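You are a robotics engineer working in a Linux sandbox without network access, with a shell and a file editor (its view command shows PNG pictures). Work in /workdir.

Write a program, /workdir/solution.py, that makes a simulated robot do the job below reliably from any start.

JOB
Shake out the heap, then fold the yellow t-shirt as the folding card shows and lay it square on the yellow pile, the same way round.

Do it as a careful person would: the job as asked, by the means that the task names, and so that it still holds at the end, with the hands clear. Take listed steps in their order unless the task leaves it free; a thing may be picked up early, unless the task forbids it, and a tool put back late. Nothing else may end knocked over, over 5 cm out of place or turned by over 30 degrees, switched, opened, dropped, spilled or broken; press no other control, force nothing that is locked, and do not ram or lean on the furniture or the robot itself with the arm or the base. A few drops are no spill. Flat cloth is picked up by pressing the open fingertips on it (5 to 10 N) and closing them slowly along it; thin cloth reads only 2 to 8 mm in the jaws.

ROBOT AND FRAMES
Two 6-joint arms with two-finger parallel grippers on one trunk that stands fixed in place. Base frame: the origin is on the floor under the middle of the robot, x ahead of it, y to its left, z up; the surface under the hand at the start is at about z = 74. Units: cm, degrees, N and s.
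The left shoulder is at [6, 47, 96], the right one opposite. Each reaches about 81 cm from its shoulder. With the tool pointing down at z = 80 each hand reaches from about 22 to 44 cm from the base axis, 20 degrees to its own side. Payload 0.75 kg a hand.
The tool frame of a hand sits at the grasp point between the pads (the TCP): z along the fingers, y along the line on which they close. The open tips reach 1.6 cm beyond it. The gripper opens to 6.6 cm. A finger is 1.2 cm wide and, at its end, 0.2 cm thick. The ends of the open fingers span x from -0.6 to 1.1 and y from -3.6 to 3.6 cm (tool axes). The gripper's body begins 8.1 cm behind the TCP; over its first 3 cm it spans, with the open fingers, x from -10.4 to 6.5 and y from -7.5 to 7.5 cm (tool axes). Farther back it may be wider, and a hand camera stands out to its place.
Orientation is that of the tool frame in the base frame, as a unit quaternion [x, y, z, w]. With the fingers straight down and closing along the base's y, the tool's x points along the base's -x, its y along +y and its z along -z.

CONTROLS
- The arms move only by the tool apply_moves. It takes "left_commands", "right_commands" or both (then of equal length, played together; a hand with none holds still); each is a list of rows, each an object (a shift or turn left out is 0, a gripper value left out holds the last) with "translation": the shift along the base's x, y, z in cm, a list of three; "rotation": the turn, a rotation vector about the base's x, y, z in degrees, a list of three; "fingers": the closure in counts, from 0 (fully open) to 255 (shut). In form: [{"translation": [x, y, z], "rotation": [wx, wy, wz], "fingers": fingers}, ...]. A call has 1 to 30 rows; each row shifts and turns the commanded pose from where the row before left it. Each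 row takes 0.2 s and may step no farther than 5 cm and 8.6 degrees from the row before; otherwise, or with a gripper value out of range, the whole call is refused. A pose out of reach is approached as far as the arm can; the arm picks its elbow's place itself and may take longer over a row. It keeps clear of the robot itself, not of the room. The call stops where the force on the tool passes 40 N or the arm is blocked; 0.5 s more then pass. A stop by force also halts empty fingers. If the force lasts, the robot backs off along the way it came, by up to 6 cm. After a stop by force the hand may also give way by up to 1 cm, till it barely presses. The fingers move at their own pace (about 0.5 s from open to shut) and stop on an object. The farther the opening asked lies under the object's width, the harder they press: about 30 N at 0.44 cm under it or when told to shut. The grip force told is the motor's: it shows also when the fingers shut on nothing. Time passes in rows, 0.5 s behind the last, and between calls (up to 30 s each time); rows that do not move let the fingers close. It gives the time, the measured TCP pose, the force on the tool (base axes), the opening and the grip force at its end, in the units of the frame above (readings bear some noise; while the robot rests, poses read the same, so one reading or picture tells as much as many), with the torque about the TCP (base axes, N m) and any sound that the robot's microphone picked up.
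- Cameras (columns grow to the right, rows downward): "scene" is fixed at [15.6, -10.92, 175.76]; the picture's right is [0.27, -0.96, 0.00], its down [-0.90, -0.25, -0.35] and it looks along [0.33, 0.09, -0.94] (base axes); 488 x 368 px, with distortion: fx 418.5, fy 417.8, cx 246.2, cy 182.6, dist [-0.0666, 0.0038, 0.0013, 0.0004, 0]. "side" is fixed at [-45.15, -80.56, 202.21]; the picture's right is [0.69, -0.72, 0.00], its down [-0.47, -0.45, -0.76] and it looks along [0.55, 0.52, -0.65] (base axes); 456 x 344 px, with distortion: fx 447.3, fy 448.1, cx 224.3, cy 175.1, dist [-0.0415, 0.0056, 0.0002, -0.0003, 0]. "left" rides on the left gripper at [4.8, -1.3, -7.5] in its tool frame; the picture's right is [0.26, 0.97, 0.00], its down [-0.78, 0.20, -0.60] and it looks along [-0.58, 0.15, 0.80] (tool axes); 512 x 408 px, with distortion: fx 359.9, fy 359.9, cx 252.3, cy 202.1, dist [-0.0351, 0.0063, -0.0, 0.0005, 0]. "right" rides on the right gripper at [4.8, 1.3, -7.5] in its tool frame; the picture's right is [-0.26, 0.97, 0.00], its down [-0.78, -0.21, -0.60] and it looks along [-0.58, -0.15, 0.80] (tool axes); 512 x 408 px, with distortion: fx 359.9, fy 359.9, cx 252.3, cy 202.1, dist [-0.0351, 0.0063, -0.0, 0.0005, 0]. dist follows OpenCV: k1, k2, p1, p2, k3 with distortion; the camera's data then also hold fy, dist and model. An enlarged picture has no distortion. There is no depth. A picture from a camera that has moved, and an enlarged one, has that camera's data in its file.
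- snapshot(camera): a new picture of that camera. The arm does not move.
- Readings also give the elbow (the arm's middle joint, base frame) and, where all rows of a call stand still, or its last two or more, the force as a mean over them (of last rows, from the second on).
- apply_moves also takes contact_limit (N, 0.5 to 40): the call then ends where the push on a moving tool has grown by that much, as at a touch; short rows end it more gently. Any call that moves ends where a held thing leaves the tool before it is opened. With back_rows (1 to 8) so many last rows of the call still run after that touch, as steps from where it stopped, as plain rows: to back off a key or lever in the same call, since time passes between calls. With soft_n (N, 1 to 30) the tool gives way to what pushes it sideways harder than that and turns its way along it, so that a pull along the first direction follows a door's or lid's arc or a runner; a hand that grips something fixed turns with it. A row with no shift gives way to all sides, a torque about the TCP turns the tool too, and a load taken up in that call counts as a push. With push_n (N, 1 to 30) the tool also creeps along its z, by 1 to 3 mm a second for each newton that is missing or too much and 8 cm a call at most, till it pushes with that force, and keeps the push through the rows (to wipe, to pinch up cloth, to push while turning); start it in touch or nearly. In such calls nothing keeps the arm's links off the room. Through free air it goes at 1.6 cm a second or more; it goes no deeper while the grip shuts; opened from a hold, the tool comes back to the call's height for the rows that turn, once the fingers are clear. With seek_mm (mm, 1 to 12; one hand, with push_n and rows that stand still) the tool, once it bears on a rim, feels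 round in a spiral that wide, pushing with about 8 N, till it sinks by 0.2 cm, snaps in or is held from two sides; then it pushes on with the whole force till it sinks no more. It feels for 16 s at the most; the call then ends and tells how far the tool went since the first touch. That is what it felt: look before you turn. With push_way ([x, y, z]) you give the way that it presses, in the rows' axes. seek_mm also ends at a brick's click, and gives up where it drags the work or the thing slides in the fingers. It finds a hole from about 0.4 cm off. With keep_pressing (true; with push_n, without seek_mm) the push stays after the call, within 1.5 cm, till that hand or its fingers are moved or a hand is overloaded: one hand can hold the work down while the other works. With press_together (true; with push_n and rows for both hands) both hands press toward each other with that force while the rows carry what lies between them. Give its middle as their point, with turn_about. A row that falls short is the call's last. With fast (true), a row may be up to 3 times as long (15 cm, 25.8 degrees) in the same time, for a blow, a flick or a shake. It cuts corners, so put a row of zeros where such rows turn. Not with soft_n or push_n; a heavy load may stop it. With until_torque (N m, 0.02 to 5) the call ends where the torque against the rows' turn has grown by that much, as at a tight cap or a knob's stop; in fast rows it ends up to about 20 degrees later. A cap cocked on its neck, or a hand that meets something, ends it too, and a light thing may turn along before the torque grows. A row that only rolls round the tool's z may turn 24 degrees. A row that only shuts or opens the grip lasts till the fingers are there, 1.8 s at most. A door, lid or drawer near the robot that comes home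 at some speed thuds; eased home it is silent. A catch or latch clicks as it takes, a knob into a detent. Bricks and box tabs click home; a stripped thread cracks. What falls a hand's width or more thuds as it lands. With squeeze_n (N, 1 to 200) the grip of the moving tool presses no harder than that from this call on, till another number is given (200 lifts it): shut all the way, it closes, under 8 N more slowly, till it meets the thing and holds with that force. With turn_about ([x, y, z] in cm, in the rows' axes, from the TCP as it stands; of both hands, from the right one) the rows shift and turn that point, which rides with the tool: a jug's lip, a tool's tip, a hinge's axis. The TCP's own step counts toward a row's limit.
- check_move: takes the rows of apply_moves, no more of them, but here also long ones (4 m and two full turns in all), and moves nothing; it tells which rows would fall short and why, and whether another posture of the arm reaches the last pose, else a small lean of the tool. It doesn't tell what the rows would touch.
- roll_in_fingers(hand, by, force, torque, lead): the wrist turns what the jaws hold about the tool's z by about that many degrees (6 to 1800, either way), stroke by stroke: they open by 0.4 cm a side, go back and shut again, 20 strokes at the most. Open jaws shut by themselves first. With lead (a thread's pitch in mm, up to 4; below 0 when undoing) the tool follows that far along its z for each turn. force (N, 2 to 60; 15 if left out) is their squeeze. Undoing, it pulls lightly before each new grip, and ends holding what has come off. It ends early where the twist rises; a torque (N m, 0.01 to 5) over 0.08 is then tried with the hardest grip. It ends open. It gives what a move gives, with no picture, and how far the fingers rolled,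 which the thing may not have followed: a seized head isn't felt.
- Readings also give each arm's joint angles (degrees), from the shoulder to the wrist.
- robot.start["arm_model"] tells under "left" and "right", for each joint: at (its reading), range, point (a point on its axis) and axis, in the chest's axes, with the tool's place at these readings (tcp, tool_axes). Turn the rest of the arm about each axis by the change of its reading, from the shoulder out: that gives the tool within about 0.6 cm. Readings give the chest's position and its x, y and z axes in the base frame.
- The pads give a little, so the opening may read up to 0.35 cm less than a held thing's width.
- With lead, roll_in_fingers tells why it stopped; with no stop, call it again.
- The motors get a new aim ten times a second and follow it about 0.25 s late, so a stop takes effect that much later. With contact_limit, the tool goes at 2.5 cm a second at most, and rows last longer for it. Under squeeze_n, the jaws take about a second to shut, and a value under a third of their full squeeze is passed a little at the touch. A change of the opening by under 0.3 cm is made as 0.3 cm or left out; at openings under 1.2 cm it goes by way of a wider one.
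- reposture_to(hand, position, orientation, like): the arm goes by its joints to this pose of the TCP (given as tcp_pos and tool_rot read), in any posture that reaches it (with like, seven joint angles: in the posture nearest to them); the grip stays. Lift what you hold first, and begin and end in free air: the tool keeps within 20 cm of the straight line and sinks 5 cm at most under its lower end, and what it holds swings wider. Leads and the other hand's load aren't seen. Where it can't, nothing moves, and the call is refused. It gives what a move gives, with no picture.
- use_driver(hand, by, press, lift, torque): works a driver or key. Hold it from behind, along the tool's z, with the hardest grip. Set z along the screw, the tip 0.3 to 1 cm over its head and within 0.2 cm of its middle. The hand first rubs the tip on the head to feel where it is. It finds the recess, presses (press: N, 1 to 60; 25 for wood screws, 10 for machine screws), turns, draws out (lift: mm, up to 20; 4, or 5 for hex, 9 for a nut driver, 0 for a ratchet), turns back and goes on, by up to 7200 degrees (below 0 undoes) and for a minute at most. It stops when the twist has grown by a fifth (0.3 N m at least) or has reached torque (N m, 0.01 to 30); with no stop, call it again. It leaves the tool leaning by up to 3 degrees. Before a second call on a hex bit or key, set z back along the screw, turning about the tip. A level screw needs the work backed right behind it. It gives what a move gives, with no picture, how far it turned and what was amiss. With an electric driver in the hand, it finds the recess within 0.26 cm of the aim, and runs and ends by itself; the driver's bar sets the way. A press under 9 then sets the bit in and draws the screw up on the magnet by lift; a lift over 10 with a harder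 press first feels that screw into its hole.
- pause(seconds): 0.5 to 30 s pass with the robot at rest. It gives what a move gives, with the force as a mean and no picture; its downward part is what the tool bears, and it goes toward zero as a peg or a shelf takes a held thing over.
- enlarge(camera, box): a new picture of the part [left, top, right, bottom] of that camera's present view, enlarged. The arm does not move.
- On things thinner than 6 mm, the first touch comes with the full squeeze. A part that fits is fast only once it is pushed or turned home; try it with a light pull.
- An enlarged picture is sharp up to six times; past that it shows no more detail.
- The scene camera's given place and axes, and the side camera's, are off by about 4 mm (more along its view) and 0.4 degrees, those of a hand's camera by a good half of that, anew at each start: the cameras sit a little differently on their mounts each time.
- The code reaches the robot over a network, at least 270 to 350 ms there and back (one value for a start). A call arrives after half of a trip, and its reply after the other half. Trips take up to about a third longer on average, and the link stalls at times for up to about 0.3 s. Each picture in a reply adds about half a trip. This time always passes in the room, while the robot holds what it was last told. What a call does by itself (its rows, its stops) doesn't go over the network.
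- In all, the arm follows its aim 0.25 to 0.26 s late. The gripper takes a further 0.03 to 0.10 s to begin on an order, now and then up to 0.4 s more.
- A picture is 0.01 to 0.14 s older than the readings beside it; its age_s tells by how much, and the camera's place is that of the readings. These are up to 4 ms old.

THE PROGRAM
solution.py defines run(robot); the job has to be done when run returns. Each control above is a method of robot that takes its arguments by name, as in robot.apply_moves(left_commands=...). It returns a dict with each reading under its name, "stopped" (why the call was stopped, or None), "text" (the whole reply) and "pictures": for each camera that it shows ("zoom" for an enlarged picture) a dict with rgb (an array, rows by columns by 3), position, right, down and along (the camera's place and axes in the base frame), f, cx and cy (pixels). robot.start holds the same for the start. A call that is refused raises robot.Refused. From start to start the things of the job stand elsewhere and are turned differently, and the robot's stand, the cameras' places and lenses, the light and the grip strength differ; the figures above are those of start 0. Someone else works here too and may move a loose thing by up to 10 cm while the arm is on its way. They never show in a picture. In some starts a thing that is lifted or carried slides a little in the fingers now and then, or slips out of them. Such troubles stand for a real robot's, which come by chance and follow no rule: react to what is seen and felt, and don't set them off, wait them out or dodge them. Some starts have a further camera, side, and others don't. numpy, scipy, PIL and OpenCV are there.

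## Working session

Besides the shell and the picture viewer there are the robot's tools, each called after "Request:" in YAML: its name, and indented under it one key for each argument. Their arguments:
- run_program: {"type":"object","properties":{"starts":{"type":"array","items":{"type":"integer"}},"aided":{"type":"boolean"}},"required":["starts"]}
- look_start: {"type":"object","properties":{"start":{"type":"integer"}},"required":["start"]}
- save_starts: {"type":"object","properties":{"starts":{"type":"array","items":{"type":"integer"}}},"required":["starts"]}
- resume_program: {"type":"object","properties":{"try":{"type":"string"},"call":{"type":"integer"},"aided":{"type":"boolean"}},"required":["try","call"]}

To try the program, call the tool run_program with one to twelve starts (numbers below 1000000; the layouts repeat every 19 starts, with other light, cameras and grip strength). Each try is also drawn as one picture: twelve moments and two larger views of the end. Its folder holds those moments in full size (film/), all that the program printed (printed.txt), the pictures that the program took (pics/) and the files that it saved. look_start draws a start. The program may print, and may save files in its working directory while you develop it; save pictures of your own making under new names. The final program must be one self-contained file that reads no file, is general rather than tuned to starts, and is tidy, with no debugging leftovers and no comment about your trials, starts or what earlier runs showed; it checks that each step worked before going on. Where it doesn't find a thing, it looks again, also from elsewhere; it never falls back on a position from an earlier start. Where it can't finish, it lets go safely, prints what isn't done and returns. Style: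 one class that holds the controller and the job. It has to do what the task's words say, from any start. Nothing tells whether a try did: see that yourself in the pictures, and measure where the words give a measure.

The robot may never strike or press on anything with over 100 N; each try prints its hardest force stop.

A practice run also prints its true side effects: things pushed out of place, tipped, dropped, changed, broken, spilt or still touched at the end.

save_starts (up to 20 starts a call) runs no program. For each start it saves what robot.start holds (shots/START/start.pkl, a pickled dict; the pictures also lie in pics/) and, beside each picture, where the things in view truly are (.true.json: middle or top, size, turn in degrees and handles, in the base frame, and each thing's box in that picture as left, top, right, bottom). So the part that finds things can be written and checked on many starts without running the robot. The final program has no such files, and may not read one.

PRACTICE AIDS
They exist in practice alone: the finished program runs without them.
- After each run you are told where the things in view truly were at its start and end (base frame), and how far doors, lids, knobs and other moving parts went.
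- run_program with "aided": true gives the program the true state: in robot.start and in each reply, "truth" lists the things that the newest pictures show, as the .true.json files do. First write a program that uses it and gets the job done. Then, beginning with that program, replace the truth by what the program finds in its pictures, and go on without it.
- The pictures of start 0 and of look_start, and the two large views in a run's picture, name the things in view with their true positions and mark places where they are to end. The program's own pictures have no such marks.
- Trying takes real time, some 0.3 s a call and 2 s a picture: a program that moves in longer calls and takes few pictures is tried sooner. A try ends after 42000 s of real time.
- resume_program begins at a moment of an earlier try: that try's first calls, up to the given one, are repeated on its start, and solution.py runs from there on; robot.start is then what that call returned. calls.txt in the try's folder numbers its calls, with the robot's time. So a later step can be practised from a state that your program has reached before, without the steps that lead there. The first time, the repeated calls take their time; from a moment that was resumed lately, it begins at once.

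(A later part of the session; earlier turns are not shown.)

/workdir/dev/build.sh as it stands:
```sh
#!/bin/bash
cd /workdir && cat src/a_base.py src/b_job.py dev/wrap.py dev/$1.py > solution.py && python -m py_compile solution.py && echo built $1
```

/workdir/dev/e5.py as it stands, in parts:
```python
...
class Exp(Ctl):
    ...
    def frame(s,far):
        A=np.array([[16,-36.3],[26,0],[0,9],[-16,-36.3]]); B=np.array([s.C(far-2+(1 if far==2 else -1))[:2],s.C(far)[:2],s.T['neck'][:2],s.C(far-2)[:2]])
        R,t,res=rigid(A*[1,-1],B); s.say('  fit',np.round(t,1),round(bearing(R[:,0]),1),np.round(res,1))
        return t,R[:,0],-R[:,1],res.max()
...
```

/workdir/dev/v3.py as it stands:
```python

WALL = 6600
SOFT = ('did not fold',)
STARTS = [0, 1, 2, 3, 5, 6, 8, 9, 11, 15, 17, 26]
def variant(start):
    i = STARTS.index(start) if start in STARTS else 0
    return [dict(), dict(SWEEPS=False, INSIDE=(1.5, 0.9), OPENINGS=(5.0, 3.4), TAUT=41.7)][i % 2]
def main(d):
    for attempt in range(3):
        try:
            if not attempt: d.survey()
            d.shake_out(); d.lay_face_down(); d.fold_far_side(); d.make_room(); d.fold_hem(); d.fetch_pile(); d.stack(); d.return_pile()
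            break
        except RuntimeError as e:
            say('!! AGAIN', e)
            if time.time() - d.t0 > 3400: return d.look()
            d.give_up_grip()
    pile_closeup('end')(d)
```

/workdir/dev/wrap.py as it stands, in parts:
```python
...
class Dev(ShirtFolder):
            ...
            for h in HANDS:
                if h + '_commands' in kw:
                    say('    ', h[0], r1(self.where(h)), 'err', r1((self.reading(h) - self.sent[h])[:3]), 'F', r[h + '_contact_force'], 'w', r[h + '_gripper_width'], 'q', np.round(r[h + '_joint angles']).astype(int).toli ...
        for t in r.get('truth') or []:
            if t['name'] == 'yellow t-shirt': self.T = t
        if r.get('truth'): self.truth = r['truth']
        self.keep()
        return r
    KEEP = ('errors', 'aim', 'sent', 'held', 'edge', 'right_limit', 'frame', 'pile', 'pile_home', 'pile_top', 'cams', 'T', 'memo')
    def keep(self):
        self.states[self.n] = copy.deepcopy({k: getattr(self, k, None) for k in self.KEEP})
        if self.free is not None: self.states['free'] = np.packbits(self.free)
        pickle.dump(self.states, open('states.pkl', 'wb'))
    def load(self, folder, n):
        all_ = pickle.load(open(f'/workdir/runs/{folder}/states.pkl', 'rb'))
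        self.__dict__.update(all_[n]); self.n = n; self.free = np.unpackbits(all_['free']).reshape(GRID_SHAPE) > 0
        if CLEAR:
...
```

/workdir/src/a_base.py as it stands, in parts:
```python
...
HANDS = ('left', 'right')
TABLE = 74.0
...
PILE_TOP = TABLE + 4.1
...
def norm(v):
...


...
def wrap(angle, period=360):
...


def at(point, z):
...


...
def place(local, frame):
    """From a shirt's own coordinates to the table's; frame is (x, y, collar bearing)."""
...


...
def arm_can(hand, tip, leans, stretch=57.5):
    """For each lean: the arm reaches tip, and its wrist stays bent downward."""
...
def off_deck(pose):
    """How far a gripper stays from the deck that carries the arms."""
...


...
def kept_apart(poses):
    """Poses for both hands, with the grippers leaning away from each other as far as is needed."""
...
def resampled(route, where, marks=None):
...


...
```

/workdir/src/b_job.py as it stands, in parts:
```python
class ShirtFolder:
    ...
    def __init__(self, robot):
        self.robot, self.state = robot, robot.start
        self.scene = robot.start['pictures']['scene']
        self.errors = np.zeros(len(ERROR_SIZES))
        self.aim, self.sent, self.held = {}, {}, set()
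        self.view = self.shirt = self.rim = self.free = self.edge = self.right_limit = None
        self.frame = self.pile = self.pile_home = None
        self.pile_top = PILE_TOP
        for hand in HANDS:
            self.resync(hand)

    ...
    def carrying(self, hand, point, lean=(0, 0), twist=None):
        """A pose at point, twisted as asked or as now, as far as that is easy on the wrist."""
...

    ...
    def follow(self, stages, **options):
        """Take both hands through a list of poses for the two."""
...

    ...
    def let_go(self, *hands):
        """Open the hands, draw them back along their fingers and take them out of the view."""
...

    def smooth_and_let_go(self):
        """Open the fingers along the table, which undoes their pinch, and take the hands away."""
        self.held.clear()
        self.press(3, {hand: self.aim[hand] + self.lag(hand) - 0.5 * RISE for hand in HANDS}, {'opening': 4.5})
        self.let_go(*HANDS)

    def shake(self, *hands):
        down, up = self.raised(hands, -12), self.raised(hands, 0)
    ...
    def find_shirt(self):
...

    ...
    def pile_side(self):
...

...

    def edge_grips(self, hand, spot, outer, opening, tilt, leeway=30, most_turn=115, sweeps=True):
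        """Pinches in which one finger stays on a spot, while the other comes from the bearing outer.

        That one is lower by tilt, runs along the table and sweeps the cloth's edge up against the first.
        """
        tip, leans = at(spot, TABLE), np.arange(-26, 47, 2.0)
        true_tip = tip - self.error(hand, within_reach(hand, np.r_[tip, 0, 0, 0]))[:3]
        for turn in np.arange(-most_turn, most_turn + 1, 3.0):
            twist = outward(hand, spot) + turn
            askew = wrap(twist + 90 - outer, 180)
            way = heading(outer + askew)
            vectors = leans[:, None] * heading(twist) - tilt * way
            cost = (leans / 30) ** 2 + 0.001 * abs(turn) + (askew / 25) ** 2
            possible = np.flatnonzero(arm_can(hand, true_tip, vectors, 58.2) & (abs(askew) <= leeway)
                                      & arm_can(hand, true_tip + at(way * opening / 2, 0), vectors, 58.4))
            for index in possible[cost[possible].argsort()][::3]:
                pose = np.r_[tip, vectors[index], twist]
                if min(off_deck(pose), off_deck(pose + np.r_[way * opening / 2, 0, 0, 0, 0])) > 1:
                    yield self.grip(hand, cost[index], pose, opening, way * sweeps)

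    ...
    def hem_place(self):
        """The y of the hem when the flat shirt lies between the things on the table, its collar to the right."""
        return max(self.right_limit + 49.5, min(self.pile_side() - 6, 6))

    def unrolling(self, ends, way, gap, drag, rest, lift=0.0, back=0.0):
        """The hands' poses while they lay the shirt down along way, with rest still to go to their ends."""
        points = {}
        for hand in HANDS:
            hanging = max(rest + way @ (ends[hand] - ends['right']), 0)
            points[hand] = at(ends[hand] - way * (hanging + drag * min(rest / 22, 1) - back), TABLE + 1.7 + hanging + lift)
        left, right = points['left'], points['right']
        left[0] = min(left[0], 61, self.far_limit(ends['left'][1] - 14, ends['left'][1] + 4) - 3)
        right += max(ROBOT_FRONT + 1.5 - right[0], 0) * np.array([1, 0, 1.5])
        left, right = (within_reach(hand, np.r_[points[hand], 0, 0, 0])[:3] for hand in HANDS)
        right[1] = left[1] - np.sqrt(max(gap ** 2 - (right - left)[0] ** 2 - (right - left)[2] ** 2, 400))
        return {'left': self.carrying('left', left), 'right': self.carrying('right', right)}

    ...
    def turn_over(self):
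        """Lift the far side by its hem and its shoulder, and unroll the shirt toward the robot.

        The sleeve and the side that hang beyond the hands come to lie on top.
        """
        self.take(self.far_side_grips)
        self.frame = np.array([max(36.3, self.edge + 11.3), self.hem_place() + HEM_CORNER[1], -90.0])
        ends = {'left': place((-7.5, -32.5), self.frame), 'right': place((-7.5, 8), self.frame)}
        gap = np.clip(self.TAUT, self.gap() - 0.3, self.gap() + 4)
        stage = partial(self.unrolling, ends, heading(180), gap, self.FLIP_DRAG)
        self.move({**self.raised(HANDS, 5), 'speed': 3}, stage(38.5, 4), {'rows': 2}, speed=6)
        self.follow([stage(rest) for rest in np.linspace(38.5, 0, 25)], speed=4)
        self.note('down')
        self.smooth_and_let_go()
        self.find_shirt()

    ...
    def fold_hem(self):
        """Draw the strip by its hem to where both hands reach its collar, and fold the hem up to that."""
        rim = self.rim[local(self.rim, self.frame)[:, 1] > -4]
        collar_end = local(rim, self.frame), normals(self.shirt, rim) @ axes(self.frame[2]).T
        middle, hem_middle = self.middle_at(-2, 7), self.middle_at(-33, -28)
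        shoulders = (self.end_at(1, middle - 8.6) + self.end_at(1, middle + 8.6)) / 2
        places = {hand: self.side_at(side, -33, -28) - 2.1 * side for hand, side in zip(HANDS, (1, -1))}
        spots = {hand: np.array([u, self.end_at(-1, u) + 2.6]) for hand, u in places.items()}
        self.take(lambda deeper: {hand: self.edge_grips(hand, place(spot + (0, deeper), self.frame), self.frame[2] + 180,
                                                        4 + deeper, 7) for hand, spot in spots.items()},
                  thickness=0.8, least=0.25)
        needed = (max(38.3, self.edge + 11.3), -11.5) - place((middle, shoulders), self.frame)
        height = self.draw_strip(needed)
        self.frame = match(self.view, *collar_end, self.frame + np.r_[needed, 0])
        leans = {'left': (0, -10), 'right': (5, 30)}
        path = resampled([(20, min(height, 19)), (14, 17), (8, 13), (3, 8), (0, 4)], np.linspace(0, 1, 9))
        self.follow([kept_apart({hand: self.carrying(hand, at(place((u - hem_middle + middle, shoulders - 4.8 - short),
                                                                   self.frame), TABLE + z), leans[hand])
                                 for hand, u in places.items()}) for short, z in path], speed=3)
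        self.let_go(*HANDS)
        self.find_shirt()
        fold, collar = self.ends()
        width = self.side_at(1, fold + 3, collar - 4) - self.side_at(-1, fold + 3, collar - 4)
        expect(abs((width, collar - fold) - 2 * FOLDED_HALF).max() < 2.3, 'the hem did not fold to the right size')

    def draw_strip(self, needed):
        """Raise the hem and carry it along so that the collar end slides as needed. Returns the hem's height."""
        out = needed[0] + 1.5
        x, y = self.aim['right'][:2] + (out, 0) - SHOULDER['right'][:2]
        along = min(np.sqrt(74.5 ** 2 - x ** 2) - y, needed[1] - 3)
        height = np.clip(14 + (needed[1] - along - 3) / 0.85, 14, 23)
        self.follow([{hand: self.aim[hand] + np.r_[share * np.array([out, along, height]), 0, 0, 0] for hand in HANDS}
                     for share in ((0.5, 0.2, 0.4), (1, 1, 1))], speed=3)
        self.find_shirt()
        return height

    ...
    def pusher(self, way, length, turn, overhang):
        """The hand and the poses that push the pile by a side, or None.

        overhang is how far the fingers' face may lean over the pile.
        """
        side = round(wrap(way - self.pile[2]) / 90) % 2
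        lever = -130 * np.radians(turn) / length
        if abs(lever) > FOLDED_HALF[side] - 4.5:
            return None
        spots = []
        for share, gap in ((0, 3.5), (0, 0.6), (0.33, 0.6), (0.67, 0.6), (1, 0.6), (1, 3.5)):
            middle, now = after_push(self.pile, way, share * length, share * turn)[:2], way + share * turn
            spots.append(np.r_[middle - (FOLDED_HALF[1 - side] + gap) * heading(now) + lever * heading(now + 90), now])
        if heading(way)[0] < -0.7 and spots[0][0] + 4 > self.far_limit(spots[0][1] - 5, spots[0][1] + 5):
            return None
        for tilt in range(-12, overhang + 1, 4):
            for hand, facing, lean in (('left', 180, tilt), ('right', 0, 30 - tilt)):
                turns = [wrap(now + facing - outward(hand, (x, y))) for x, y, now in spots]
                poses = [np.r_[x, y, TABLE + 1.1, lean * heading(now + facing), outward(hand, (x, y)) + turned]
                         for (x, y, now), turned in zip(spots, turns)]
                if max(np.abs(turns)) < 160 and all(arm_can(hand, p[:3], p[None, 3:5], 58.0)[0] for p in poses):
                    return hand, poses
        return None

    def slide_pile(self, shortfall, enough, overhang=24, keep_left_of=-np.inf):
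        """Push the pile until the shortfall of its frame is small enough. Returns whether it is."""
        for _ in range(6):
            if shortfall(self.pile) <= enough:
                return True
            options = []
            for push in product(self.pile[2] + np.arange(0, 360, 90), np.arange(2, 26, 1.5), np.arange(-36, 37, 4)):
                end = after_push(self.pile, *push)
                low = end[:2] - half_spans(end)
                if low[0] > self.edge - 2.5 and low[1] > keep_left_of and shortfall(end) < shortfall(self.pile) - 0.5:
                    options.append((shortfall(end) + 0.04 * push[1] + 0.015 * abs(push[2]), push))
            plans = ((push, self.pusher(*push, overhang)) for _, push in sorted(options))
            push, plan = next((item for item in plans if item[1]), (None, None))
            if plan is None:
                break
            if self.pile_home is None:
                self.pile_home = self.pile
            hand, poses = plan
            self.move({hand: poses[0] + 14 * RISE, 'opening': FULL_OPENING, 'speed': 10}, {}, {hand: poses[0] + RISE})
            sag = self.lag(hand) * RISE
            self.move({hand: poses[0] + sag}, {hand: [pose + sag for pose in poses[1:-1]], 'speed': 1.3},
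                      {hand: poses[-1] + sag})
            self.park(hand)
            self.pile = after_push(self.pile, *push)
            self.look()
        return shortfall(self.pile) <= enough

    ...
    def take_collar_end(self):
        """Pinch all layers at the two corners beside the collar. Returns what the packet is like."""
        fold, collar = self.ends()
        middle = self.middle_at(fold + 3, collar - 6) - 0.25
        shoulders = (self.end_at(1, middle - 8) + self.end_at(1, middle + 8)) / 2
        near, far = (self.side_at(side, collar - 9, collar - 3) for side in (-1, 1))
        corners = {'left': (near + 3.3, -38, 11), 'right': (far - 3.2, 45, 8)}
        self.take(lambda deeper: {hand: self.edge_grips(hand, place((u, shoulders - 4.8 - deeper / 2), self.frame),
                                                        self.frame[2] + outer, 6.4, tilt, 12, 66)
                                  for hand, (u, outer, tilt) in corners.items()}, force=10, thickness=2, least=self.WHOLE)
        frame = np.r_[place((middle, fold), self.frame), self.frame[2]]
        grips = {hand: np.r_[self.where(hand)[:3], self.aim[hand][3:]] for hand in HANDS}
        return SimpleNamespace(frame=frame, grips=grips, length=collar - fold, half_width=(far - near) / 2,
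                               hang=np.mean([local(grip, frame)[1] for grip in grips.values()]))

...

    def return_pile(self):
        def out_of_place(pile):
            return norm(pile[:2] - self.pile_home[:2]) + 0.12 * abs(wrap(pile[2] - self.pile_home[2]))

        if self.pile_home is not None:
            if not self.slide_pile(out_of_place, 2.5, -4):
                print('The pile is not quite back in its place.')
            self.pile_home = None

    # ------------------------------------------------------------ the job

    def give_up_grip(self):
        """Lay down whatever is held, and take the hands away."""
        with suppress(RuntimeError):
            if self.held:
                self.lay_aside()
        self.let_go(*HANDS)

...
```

```bash
cd /workdir; python - <<'E'
b=open('src/b_job.py').read()
b=b.replace("((0, 3.5), (0, 0.6), (0.33, 0.6)","((0, 3), (0, 0.6), (0.33, 0.6)").replace("(1, 0.6), (1, 3.5)):","(1, 0.6), (1, 3)):")
b=b.replace("""                if max(np.abs(turns)) < 160 and all(arm_can(hand, p[:3], p[None, 3:5], 58.0)[0] for p in poses):
""","""                if max(np.abs(turns)) < 160 and all(arm_can(hand, pose[:3], pose[None, 3:5], 58.0)[0] and off_deck(pose) > 0.5
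                                                    for pose in poses):
""")
b=b.replace("self.slide_pile(out_of_place, 2.5, -4)","self.slide_pile(out_of_place, 2.5, 0)")
open('src/b_job.py','w').write(b)
E
dev/build.sh v3 && for k in 9 5 26 17; do python dev/mock2.py $k; echo "-- $k"; grep -E '!!|push \[|== end' tmp/mock/start$k/log.txt | cut -c1-160; done
```

```text
built v3
-- 9
  push [93.0, 6.5, 0.0, 24.0] left [50.5, 5.4, 75.1, 0.6, -12.0, -87.0]
  push [183.0, 9.5, -4.0, 24.0] left [64.7, 24.9, 75.1, 16.0, 0.8, 3.0]
  push [269.0, 2.0, 0.0, 24.0] left [40.2, 38.0, 75.1, -0.2, -12.0, 89.0]
  push [-1.0, 9.5, 4.0, 0.0] left [24.7, 22.2, 75.1, 4.0, -0.1, -181.0]
  push [273.0, 5.0, 0.0, 0.0] left [48.7, 36.1, 75.1, 0.6, -12.0, 93.0]
== end call 195 wall 8 t 282.8
-- 5
!! EXPECT a part of the shirt is out of reach
!! AGAIN a part of the shirt is out of reach
!! EXPECT a part of the shirt is out of reach
!! AGAIN a part of the shirt is out of reach
!! EXPECT a part of the shirt is out of reach
!! AGAIN a part of the shirt is out of reach
== end call 242 wall 10 t 398.4
The pile is not quite back in its place.
-- 26
  push [257.0, 15.5, -4.0, 24.0] left [56.2, 52.7, 75.1, -2.7, -11.7, 77.0]
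  push [163.0, 6.5, 0.0, 24.0] left [63.2, 20.6, 75.1, 15.3, -4.7, -17.0]
  push [253.0, 5.0, 16.0, 24.0] left [39.3, 41.6, 75.1, -3.5, -11.5, 73.0]
  push [89.0, 20.0, -36.0, 0.0] left [37.3, 9.0, 75.1, 0.2, 12.0, -91.0]
  push [-37.0, 3.5, 4.0, 0.0] left [34.4, 48.0, 75.1, 9.6, -7.2, 143.0]
  push [57.0, 2.0, 4.0, 0.0] left [47.7, 25.5, 75.1, 6.5, 10.1, -123.0]
== end call 205 wall 8 t 306.2
-- 17
  push [255.5, 12.5, 12.0, 24.0] left [39.6, 49.2, 75.1, -3.0, -11.6, 75.5]
  push [87.5, 12.5, -12.0, 0.0] left [33.8, 10.6, 75.1, 0.5, 12.0, -92.5]
== end call 183 wall 6 t 251.3
```

```bash
cd /workdir; grep -E '^==|!!|pinch|errors' tmp/mock/start5/log.txt | head -20 | cut -c1-170; echo; grep -E 'errors|^  look.*(pile)' tmp/mock/start26/log.txt | sed 's/T \[\[.*top//' | tail -12 | cut -c1-150
```

```text
== survey call 0 wall 0 t 0.0
== calibrate call 2 wall 0 t 2.1
  errors [0.0, 0.0, 0.0, 0.0, 0.0, 0.0, 0.0, 0.0, 0.0, 0.0] [0.0, 0.0, 0.0] [0.0, 0.0, 0.0] edge 25.0 right -36.400000000000006
== take_loose_corner call 104 wall 2 t 95.7
  pinch {'right': [39.2, 13.0, 74.0, 11.0, 27.9, 68.6]} [3.5]
== hang_and_trail call 107 wall 2 t 101.1
  pinch {'left': [40.0, 11.2, 74.0, 0.0, -0.0, -3.7]} [3.5]
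== hang_and_drape call 113 wall 2 t 117.6
  pinch {'right': [55.2, 4.6, 74.0, 28.3, 28.2, 44.9]} [3.5]
== spread_out call 121 wall 3 t 138.1
== lay_face_down call 128 wall 3 t 157.9
== turn_over call 128 wall 3 t 157.9
  pinch {'left': [51.9, 10.7, 74.0, -0.0, -5.0, -0.3], 'right': [51.0, -29.8, 74.0, -0.9, 4.9, 10.9]} [3.8, 3.6]
== fold_far_side call 138 wall 4 t 177.8
  pinch {'left': [51.0, 11.2, 74.0, -2.7, -6.1, -87.5], 'right': [59.7, -21.4, 74.0, 0.8, 18.0, 87.5]} [3.6, 3.6]
== make_room call 147 wall 4 t 193.2
== fold_hem call 147 wall 4 t 193.2
!! EXPECT a part of the shirt is out of reach
!! AGAIN a part of the shirt is out of reach
== give_up_grip call 147 wall 4 t 193.2

  look v09_fold_far_side 148  84.3 pile [52.6, 40.0, -13.0]
  look v10_fold_far_side 152  84.3 pile [52.6, 40.0, -13.0]
  look v11_fold_hem 157  84.3 pile [52.6, 40.0, -13.0]
  look v12_fold_hem 161  84.3 pile [52.6, 40.0, -13.0]
  look v13_fetch_pile 166  84.3 pile [48.6, 25.1, -17.0]
  look v14_fetch_pile 170  84.3 pile [42.4, 27.0, -17.0]
  look v15_fetch_pile 174  84.3 pile [41.6, 22.0, -1.0]
  look v16_stack 190  84.3 pile [41.6, 22.0, -1.0]
  look v17_return_pile 194  84.3 pile [48.1, 40.9, -37.0]
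  look v18_return_pile 198  84.3 pile [51.0, 38.9, -33.0]
  look v19_return_pile 202  84.3 pile [52.0, 40.7, -29.0]
  look v20_start 205  84.3 pile [52.0, 40.7, -29.0]
```

```bash
cd /workdir; python - <<'E'
b=open('src/b_job.py').read()
b=b.replace("0.04 * push[1] + 0.015 * abs(push[2])","0.04 * push[1] + 0.06 * abs(push[2])")
b=b.replace("self.right_limit + 49.5, min(self.pile_side() - 6, 6))","self.right_limit + 48.5, min(self.pile_side() - 6, 6))")
b=b.replace("4 + deeper, 7) for hand, spot in spots.items()},","4 + deeper, 7, 60) for hand, spot in spots.items()},")
old=b[b.index("        leans = {'left': (0, -10), 'right': (5, 30)}"):b.index("        self.let_go(*HANDS)\n        self.find_shirt()\n        fold, collar")]
new='''
        def carried(hand, short, z, turned):
            point, twist = place((places[hand] - hem_middle + middle, shoulders - 4.8 - short), self.frame), self.aim[hand][5]
            return self.carrying(hand, at(point, TABLE + z), (0, -10) if hand == 'left' else (5, 30),
                                 twist - 2 * turned * wrap(twist + 90 - self.frame[2], 180))

        path = resampled([(20, min(height, 19), 0.4), (14, 17, 0.5), (8, 13, 0.7), (3, 8, 0.9), (0, 4, 1)], np.linspace(0, 1, 9))
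        self.follow([kept_apart({hand: carried(hand, *stage) for hand in HANDS}) for stage in path], speed=3)
'''
b=b.replace(old,new)
open('src/b_job.py','w').write(b)
E
dev/build.sh v3 && for k in 5 26 12 16 4 14; do python dev/mock2.py $k; echo "-- $k"; grep -E '!!|push \[|== end' tmp/mock/start$k/log.txt | cut -c1-160; grep -A1 '== fold_hem' tmp/mock/start$k/log.txt | tail -1 | cut -c1-150; done; grep -A8 'match' tmp/mock/start5/log.txt | cut -c1-100
```

```text
built v3
The pile is not quite back in its place.
-- 5
  push [266.5, 21.5, 0.0, 24.0] left [46.8, 57.6, 75.1, -0.7, -12.0, 86.5]
  push [176.5, 6.5, 0.0, 24.0] left [59.9, 22.1, 75.1, 4.0, -0.2, -3.5]
  push [86.5, 23.0, -28.0, 0.0] left [34.7, 10.5, 75.1, 0.7, 12.0, -93.5]
  push [-31.5, 2.0, 4.0, 0.0] left [29.8, 49.5, 75.1, 6.8, -4.2, 148.5]
== end call 191 wall 9 t 275.1
  pinch {'left': [44.1, 9.6, 74.0, -4.1, -7.0, -0.5], 'right': [28.1, 9.6, 74.0, -24.9, 27.0, 121.7]} [4.0, 4.0]
The pile is not quite back in its place.
-- 26
  push [257.0, 15.5, -4.0, 24.0] left [56.2, 52.7, 75.1, -2.7, -11.7, 77.0]
  push [163.0, 6.5, 0.0, 24.0] left [63.2, 20.6, 75.1, 15.3, -4.7, -17.0]
  push [253.0, 5.0, 16.0, 24.0] left [39.3, 41.6, 75.1, -3.5, -11.5, 73.0]
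  push [89.0, 18.5, -12.0, 0.0] left [39.9, 9.0, 75.1, 0.2, 12.0, -91.0]
== end call 197 wall 10 t 289.2
  pinch {'left': [49.5, 11.4, 74.0, -0.2, -7.0, -1.3], 'right': [33.5, 11.4, 74.0, 35.1, 10.6, 27.8]} [4.0, 4.0]
-- 12
!! EXPECT a part of the shirt is out of reach
!! AGAIN a part of the shirt is out of reach
!! EXPECT a part of the shirt is out of reach
!! AGAIN a part of the shirt is out of reach
!! EXPECT a part of the shirt is out of reach
!! AGAIN a part of the shirt is out of reach
== end call 134 wall 5 t 155.0
-- 16
!! EXPECT a part of the shirt is out of reach
!! AGAIN a part of the shirt is out of reach
!! EXPECT a part of the shirt is out of reach
!! AGAIN a part of the shirt is out of reach
!! EXPECT a part of the shirt is out of reach
!! AGAIN a part of the shirt is out of reach
== end call 134 wall 5 t 156.8
-- 4
  push [271.5, 12.5, 0.0, 24.0] left [37.2, 49.0, 75.1, 0.3, -12.0, 91.5]
  push [91.5, 12.5, 0.0, 0.0] left [38.3, 10.3, 75.1, -0.3, 12.0, -88.5]
== end call 183 wall 8 t 252.7
  pinch {'left': [44.1, 3.4, 74.0, -3.9, -7.1, 1.1], 'right': [28.1, 3.4, 74.0, 6.3, -6.8, 2.3]} [4.0, 4.0]
-- 14
  push [93.5, 3.5, 0.0, 24.0] left [47.4, 8.0, 75.1, 0.0, -0.0, -86.5]
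  push [183.5, 5.0, -8.0, 24.0] left [61.8, 21.9, 75.1, 12.0, 0.7, 3.5]
  push [265.5, 2.0, 4.0, 24.0] left [37.9, 38.0, 75.1, -0.9, -12.0, 85.5]
  push [-0.5, 5.0, 4.0, 0.0] left [26.1, 20.9, 75.1, 4.0, -0.0, -180.5]
== end call 191 wall 9 t 276.3
  pinch {'left': [49.9, 1.0, 74.0, 14.1, -6.8, 0.7], 'right': [33.9, 1.0, 74.0, 11.0, -8.4, 172.8]} [4.0, 4.0]
  match [38.2, -1.0, -89.9] -> [38.2, -1.0, -89.9]
[152] fold_hem 22r wall 6 t 208.0  
      clear 5.4
     l [46.3, -6.7, 78.6, 11.4, -25.2, 0.6] err [-0.0, -0.0, 0.6] F [-0.4, -0.4, -0.3] w 0.3 q [29, 
     r [30.3, -6.7, 78.6, 5.0, 30.0, 208.9] err [0.0, 0.0, 0.6] F [-0.5, -0.5, -1.0] w 0.3 q [52, 19
[153] fold_hem 6r wall 6 t 210.1  
     l [45.2, -4.4, 87.5, 11.4, -25.2, 0.6] err [-0.0, -0.0, 0.6] F [-0.4, -0.4, -0.3] w 3.209411764
     r [29.8, -9.5, 87.3, 5.0, 30.0, 208.9] err [0.0, 0.0, 0.6] F [-0.5, -0.5, -1.0] w 3.20941176470
[154] fold_hem 15r wall 6 t 214.0  
```

```bash
cd /workdir; python - <<'E'
b=open('src/b_job.py').read()
b=b.replace("tilt, leeway=30, most_turn=115","tilt, leeway=(-30, 30), most_turn=115")
b=b.replace("& (abs(askew) <= leeway)","& (leeway[0] <= askew <= leeway[1])")
b=b.replace("4 + deeper, 7, 60)","4 + deeper, 7, (-20, 60))").replace("6.4, tilt, 12, 66)","6.4, tilt, (-12, 12), 66)")
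b=b.replace("self.frame = np.array([max(36.3, self.edge + 11.3), self.hem_place()","self.frame = np.array([self.middle_place(), self.hem_place()")
b=b.replace("needed = (max(38.3, self.edge + 11.3), -11.5)","needed = (self.middle_place(), -11.5)")
b=b.replace("        out = needed[0] + 1.5\n","        out = 1.4 * needed[0]\n")
b=b.replace('''    def unrolling(self''','''    def middle_place(self):
        """The x of the shirt's middle line while it is folded."""
        return max(38.3, self.edge + 11.3)

    def unrolling(self''')
b=b.replace("""            for hand, facing, lean in (('left', 180, tilt), ('right', 0, 30 - tilt)):
""","""            for hand, (facing, lean) in product(HANDS, ((180, tilt), (0, 30 - tilt))):
""")
b=b.replace("""            if self.pile_home is None:
                self.pile_home = self.pile
            hand, poses = plan
""","""            hand, poses = plan
            self.pile_was.append(self.pile)
""")
b=b.replace("        self.frame = self.pile = self.pile_home = None\n        self.pile_top = PILE_TOP\n","        self.frame = self.pile = None\n        self.pile_top, self.pile_was = PILE_TOP, []\n")
old=b[b.index("    def return_pile(self):"):b.index("    # ------------------------------------------------------------ the job")]
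b=b.replace(old,'''    def return_pile(self):
        """Push the pile back the way it came. Returns whether it is in its place."""
        places = self.pile_was[::-1]
        for goal in places:
            self.slide_pile(partial(pile_distance, goal), 2.2 if goal is places[-1] else 3.5, 0)
        self.pile_was = []
        return not places or pile_distance(places[-1], self.pile) < 4.5

''')
open('src/b_job.py','w').write(b)
s=open('src/a_base.py').read()
s+='''

def pile_distance(one, other):
    return norm(one[:2] - other[:2]) + 0.12 * abs(wrap(one[2] - other[2]))
'''
open('src/a_base.py','w').write(s)
w=open('dev/wrap.py').read().replace("'pile_home'","'pile_was'"); open('dev/wrap.py','w').write(w)
E
dev/build.sh v3 && for k in 5 26 9; do python dev/mock2.py $k; echo "-- $k"; grep -E '!!|push \[|== end|== return' tmp/mock/start$k/log.txt | cut -c1-160; grep -A1 '== fold_hem' tmp/mock/start$k/log.txt | tail -1 | cut -c1-150; done;  for k in 12 16; do grep -E '^==|!!|pinch|errors' tmp/mock/start$k/log.txt | head -9 | cut -c1-170; done
```

```text
built v3
-- 5
  push [266.5, 21.5, 0.0, 24.0] left [46.8, 57.6, 75.1, -0.7, -12.0, 86.5]
  push [176.5, 6.5, 0.0, 24.0] left [59.9, 22.1, 75.1, 4.0, -0.2, -3.5]
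== return_pile call 180 wall 8 t 252.5
  push [-3.5, 6.5, 0.0, 0.0] left [23.1, 24.4, 75.1, 4.0, -0.2, -183.5]
  push [86.5, 21.5, 0.0, 0.0] left [43.9, 10.0, 75.1, 0.7, 12.0, -93.5]
== end call 191 wall 9 t 274.3
  pinch {'left': [46.1, 9.6, 74.0, 0.1, -7.0, 1.0], 'right': [30.1, 9.6, 74.0, 26.4, 5.5, 26.9]} [4.0, 4.0]
-- 26
  push [257.0, 15.5, -4.0, 24.0] left [56.2, 52.7, 75.1, -2.7, -11.7, 77.0]
  push [163.0, 6.5, 0.0, 24.0] left [63.2, 20.6, 75.1, 15.3, -4.7, -17.0]
  push [253.0, 5.0, 16.0, 24.0] left [39.3, 41.6, 75.1, -3.5, -11.5, 73.0]
== return_pile call 190 wall 9 t 278.3
  push [89.0, 5.0, -16.0, 0.0] left [34.1, 9.1, 75.1, 0.2, 12.0, -91.0]
  push [-17.0, 6.5, 8.0, 0.0] left [27.1, 28.7, 75.1, 3.8, -1.2, -197.0]
  push [81.0, 15.5, -4.0, 0.0] left [46.1, 12.7, 75.1, 1.9, 11.9, -99.0]
== end call 205 wall 11 t 308.4
  pinch {'left': [49.5, 11.4, 74.0, -0.2, -7.0, -1.3], 'right': [33.5, 11.4, 74.0, 35.1, 10.6, 27.8]} [4.0, 4.0]
-- 9
  push [93.0, 6.5, 0.0, 24.0] left [50.5, 5.4, 75.1, 0.6, -12.0, -87.0]
  push [183.0, 9.5, -4.0, 24.0] left [64.7, 24.9, 75.1, 16.0, 0.8, 3.0]
  push [269.0, 2.0, 0.0, 24.0] left [40.2, 38.0, 75.1, -0.2, -12.0, 89.0]
== return_pile call 184 wall 9 t 264.8
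  push [-1.0, 9.5, 4.0, 0.0] left [24.7, 22.2, 75.1, 4.0, -0.1, -181.0]
  push [273.0, 5.0, 0.0, 0.0] left [48.7, 36.1, 75.1, 0.6, -12.0, 93.0]
== end call 195 wall 11 t 283.0
  pinch {'left': [48.7, -1.4, 74.0, 17.4, -8.4, -4.6], 'right': [32.7, -1.4, 74.0, 9.0, -8.2, 172.7]} [4.0, 4.0]
== survey call 0 wall 0 t 0.0
== calibrate call 2 wall 1 t 2.3
  errors [0.0, 0.0, 0.0, 0.0, 0.0, 0.0, 0.0, 0.0, 0.0, 0.0] [0.0, 0.0, 0.0] [0.0, 0.0, 0.0] edge 19.75 right -34.2
== take_loose_corner call 104 wall 2 t 97.7
  pinch {'left': [41.8, 22.4, 74.0, -0.0, -0.0, -104.4]} [3.5]
!! EXPECT a part of the shirt is out of reach
!! AGAIN a part of the shirt is out of reach
== give_up_grip call 111 wall 3 t 113.4
== take_loose_corner call 113 wall 3 t 116.8
== survey call 0 wall 0 t 0.0
== calibrate call 2 wall 1 t 2.1
  errors [0.0, 0.0, 0.0, 0.0, 0.0, 0.0, 0.0, 0.0, 0.0, 0.0] [0.0, 0.0, 0.0] [0.0, 0.0, 0.0] edge 25.75 right -39.400000000000006
== take_loose_corner call 104 wall 2 t 99.5
  pinch {'left': [47.8, 19.2, 74.0, -0.0, -0.0, -103.6]} [3.5]
!! EXPECT a part of the shirt is out of reach
!! AGAIN a part of the shirt is out of reach
== give_up_grip call 111 wall 3 t 115.2
== take_loose_corner call 113 wall 3 t 118.6
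```

```bash
cd /workdir; sed -i 's/^STARTS = .*/STARTS = [12, 1, 2, 3, 5, 6, 8, 9, 11, 16, 17, 26]/' dev/v3.py; dev/build.sh v3; cp src/b_job.py dev/b_job_v3a.py
```

```text
built v3
```

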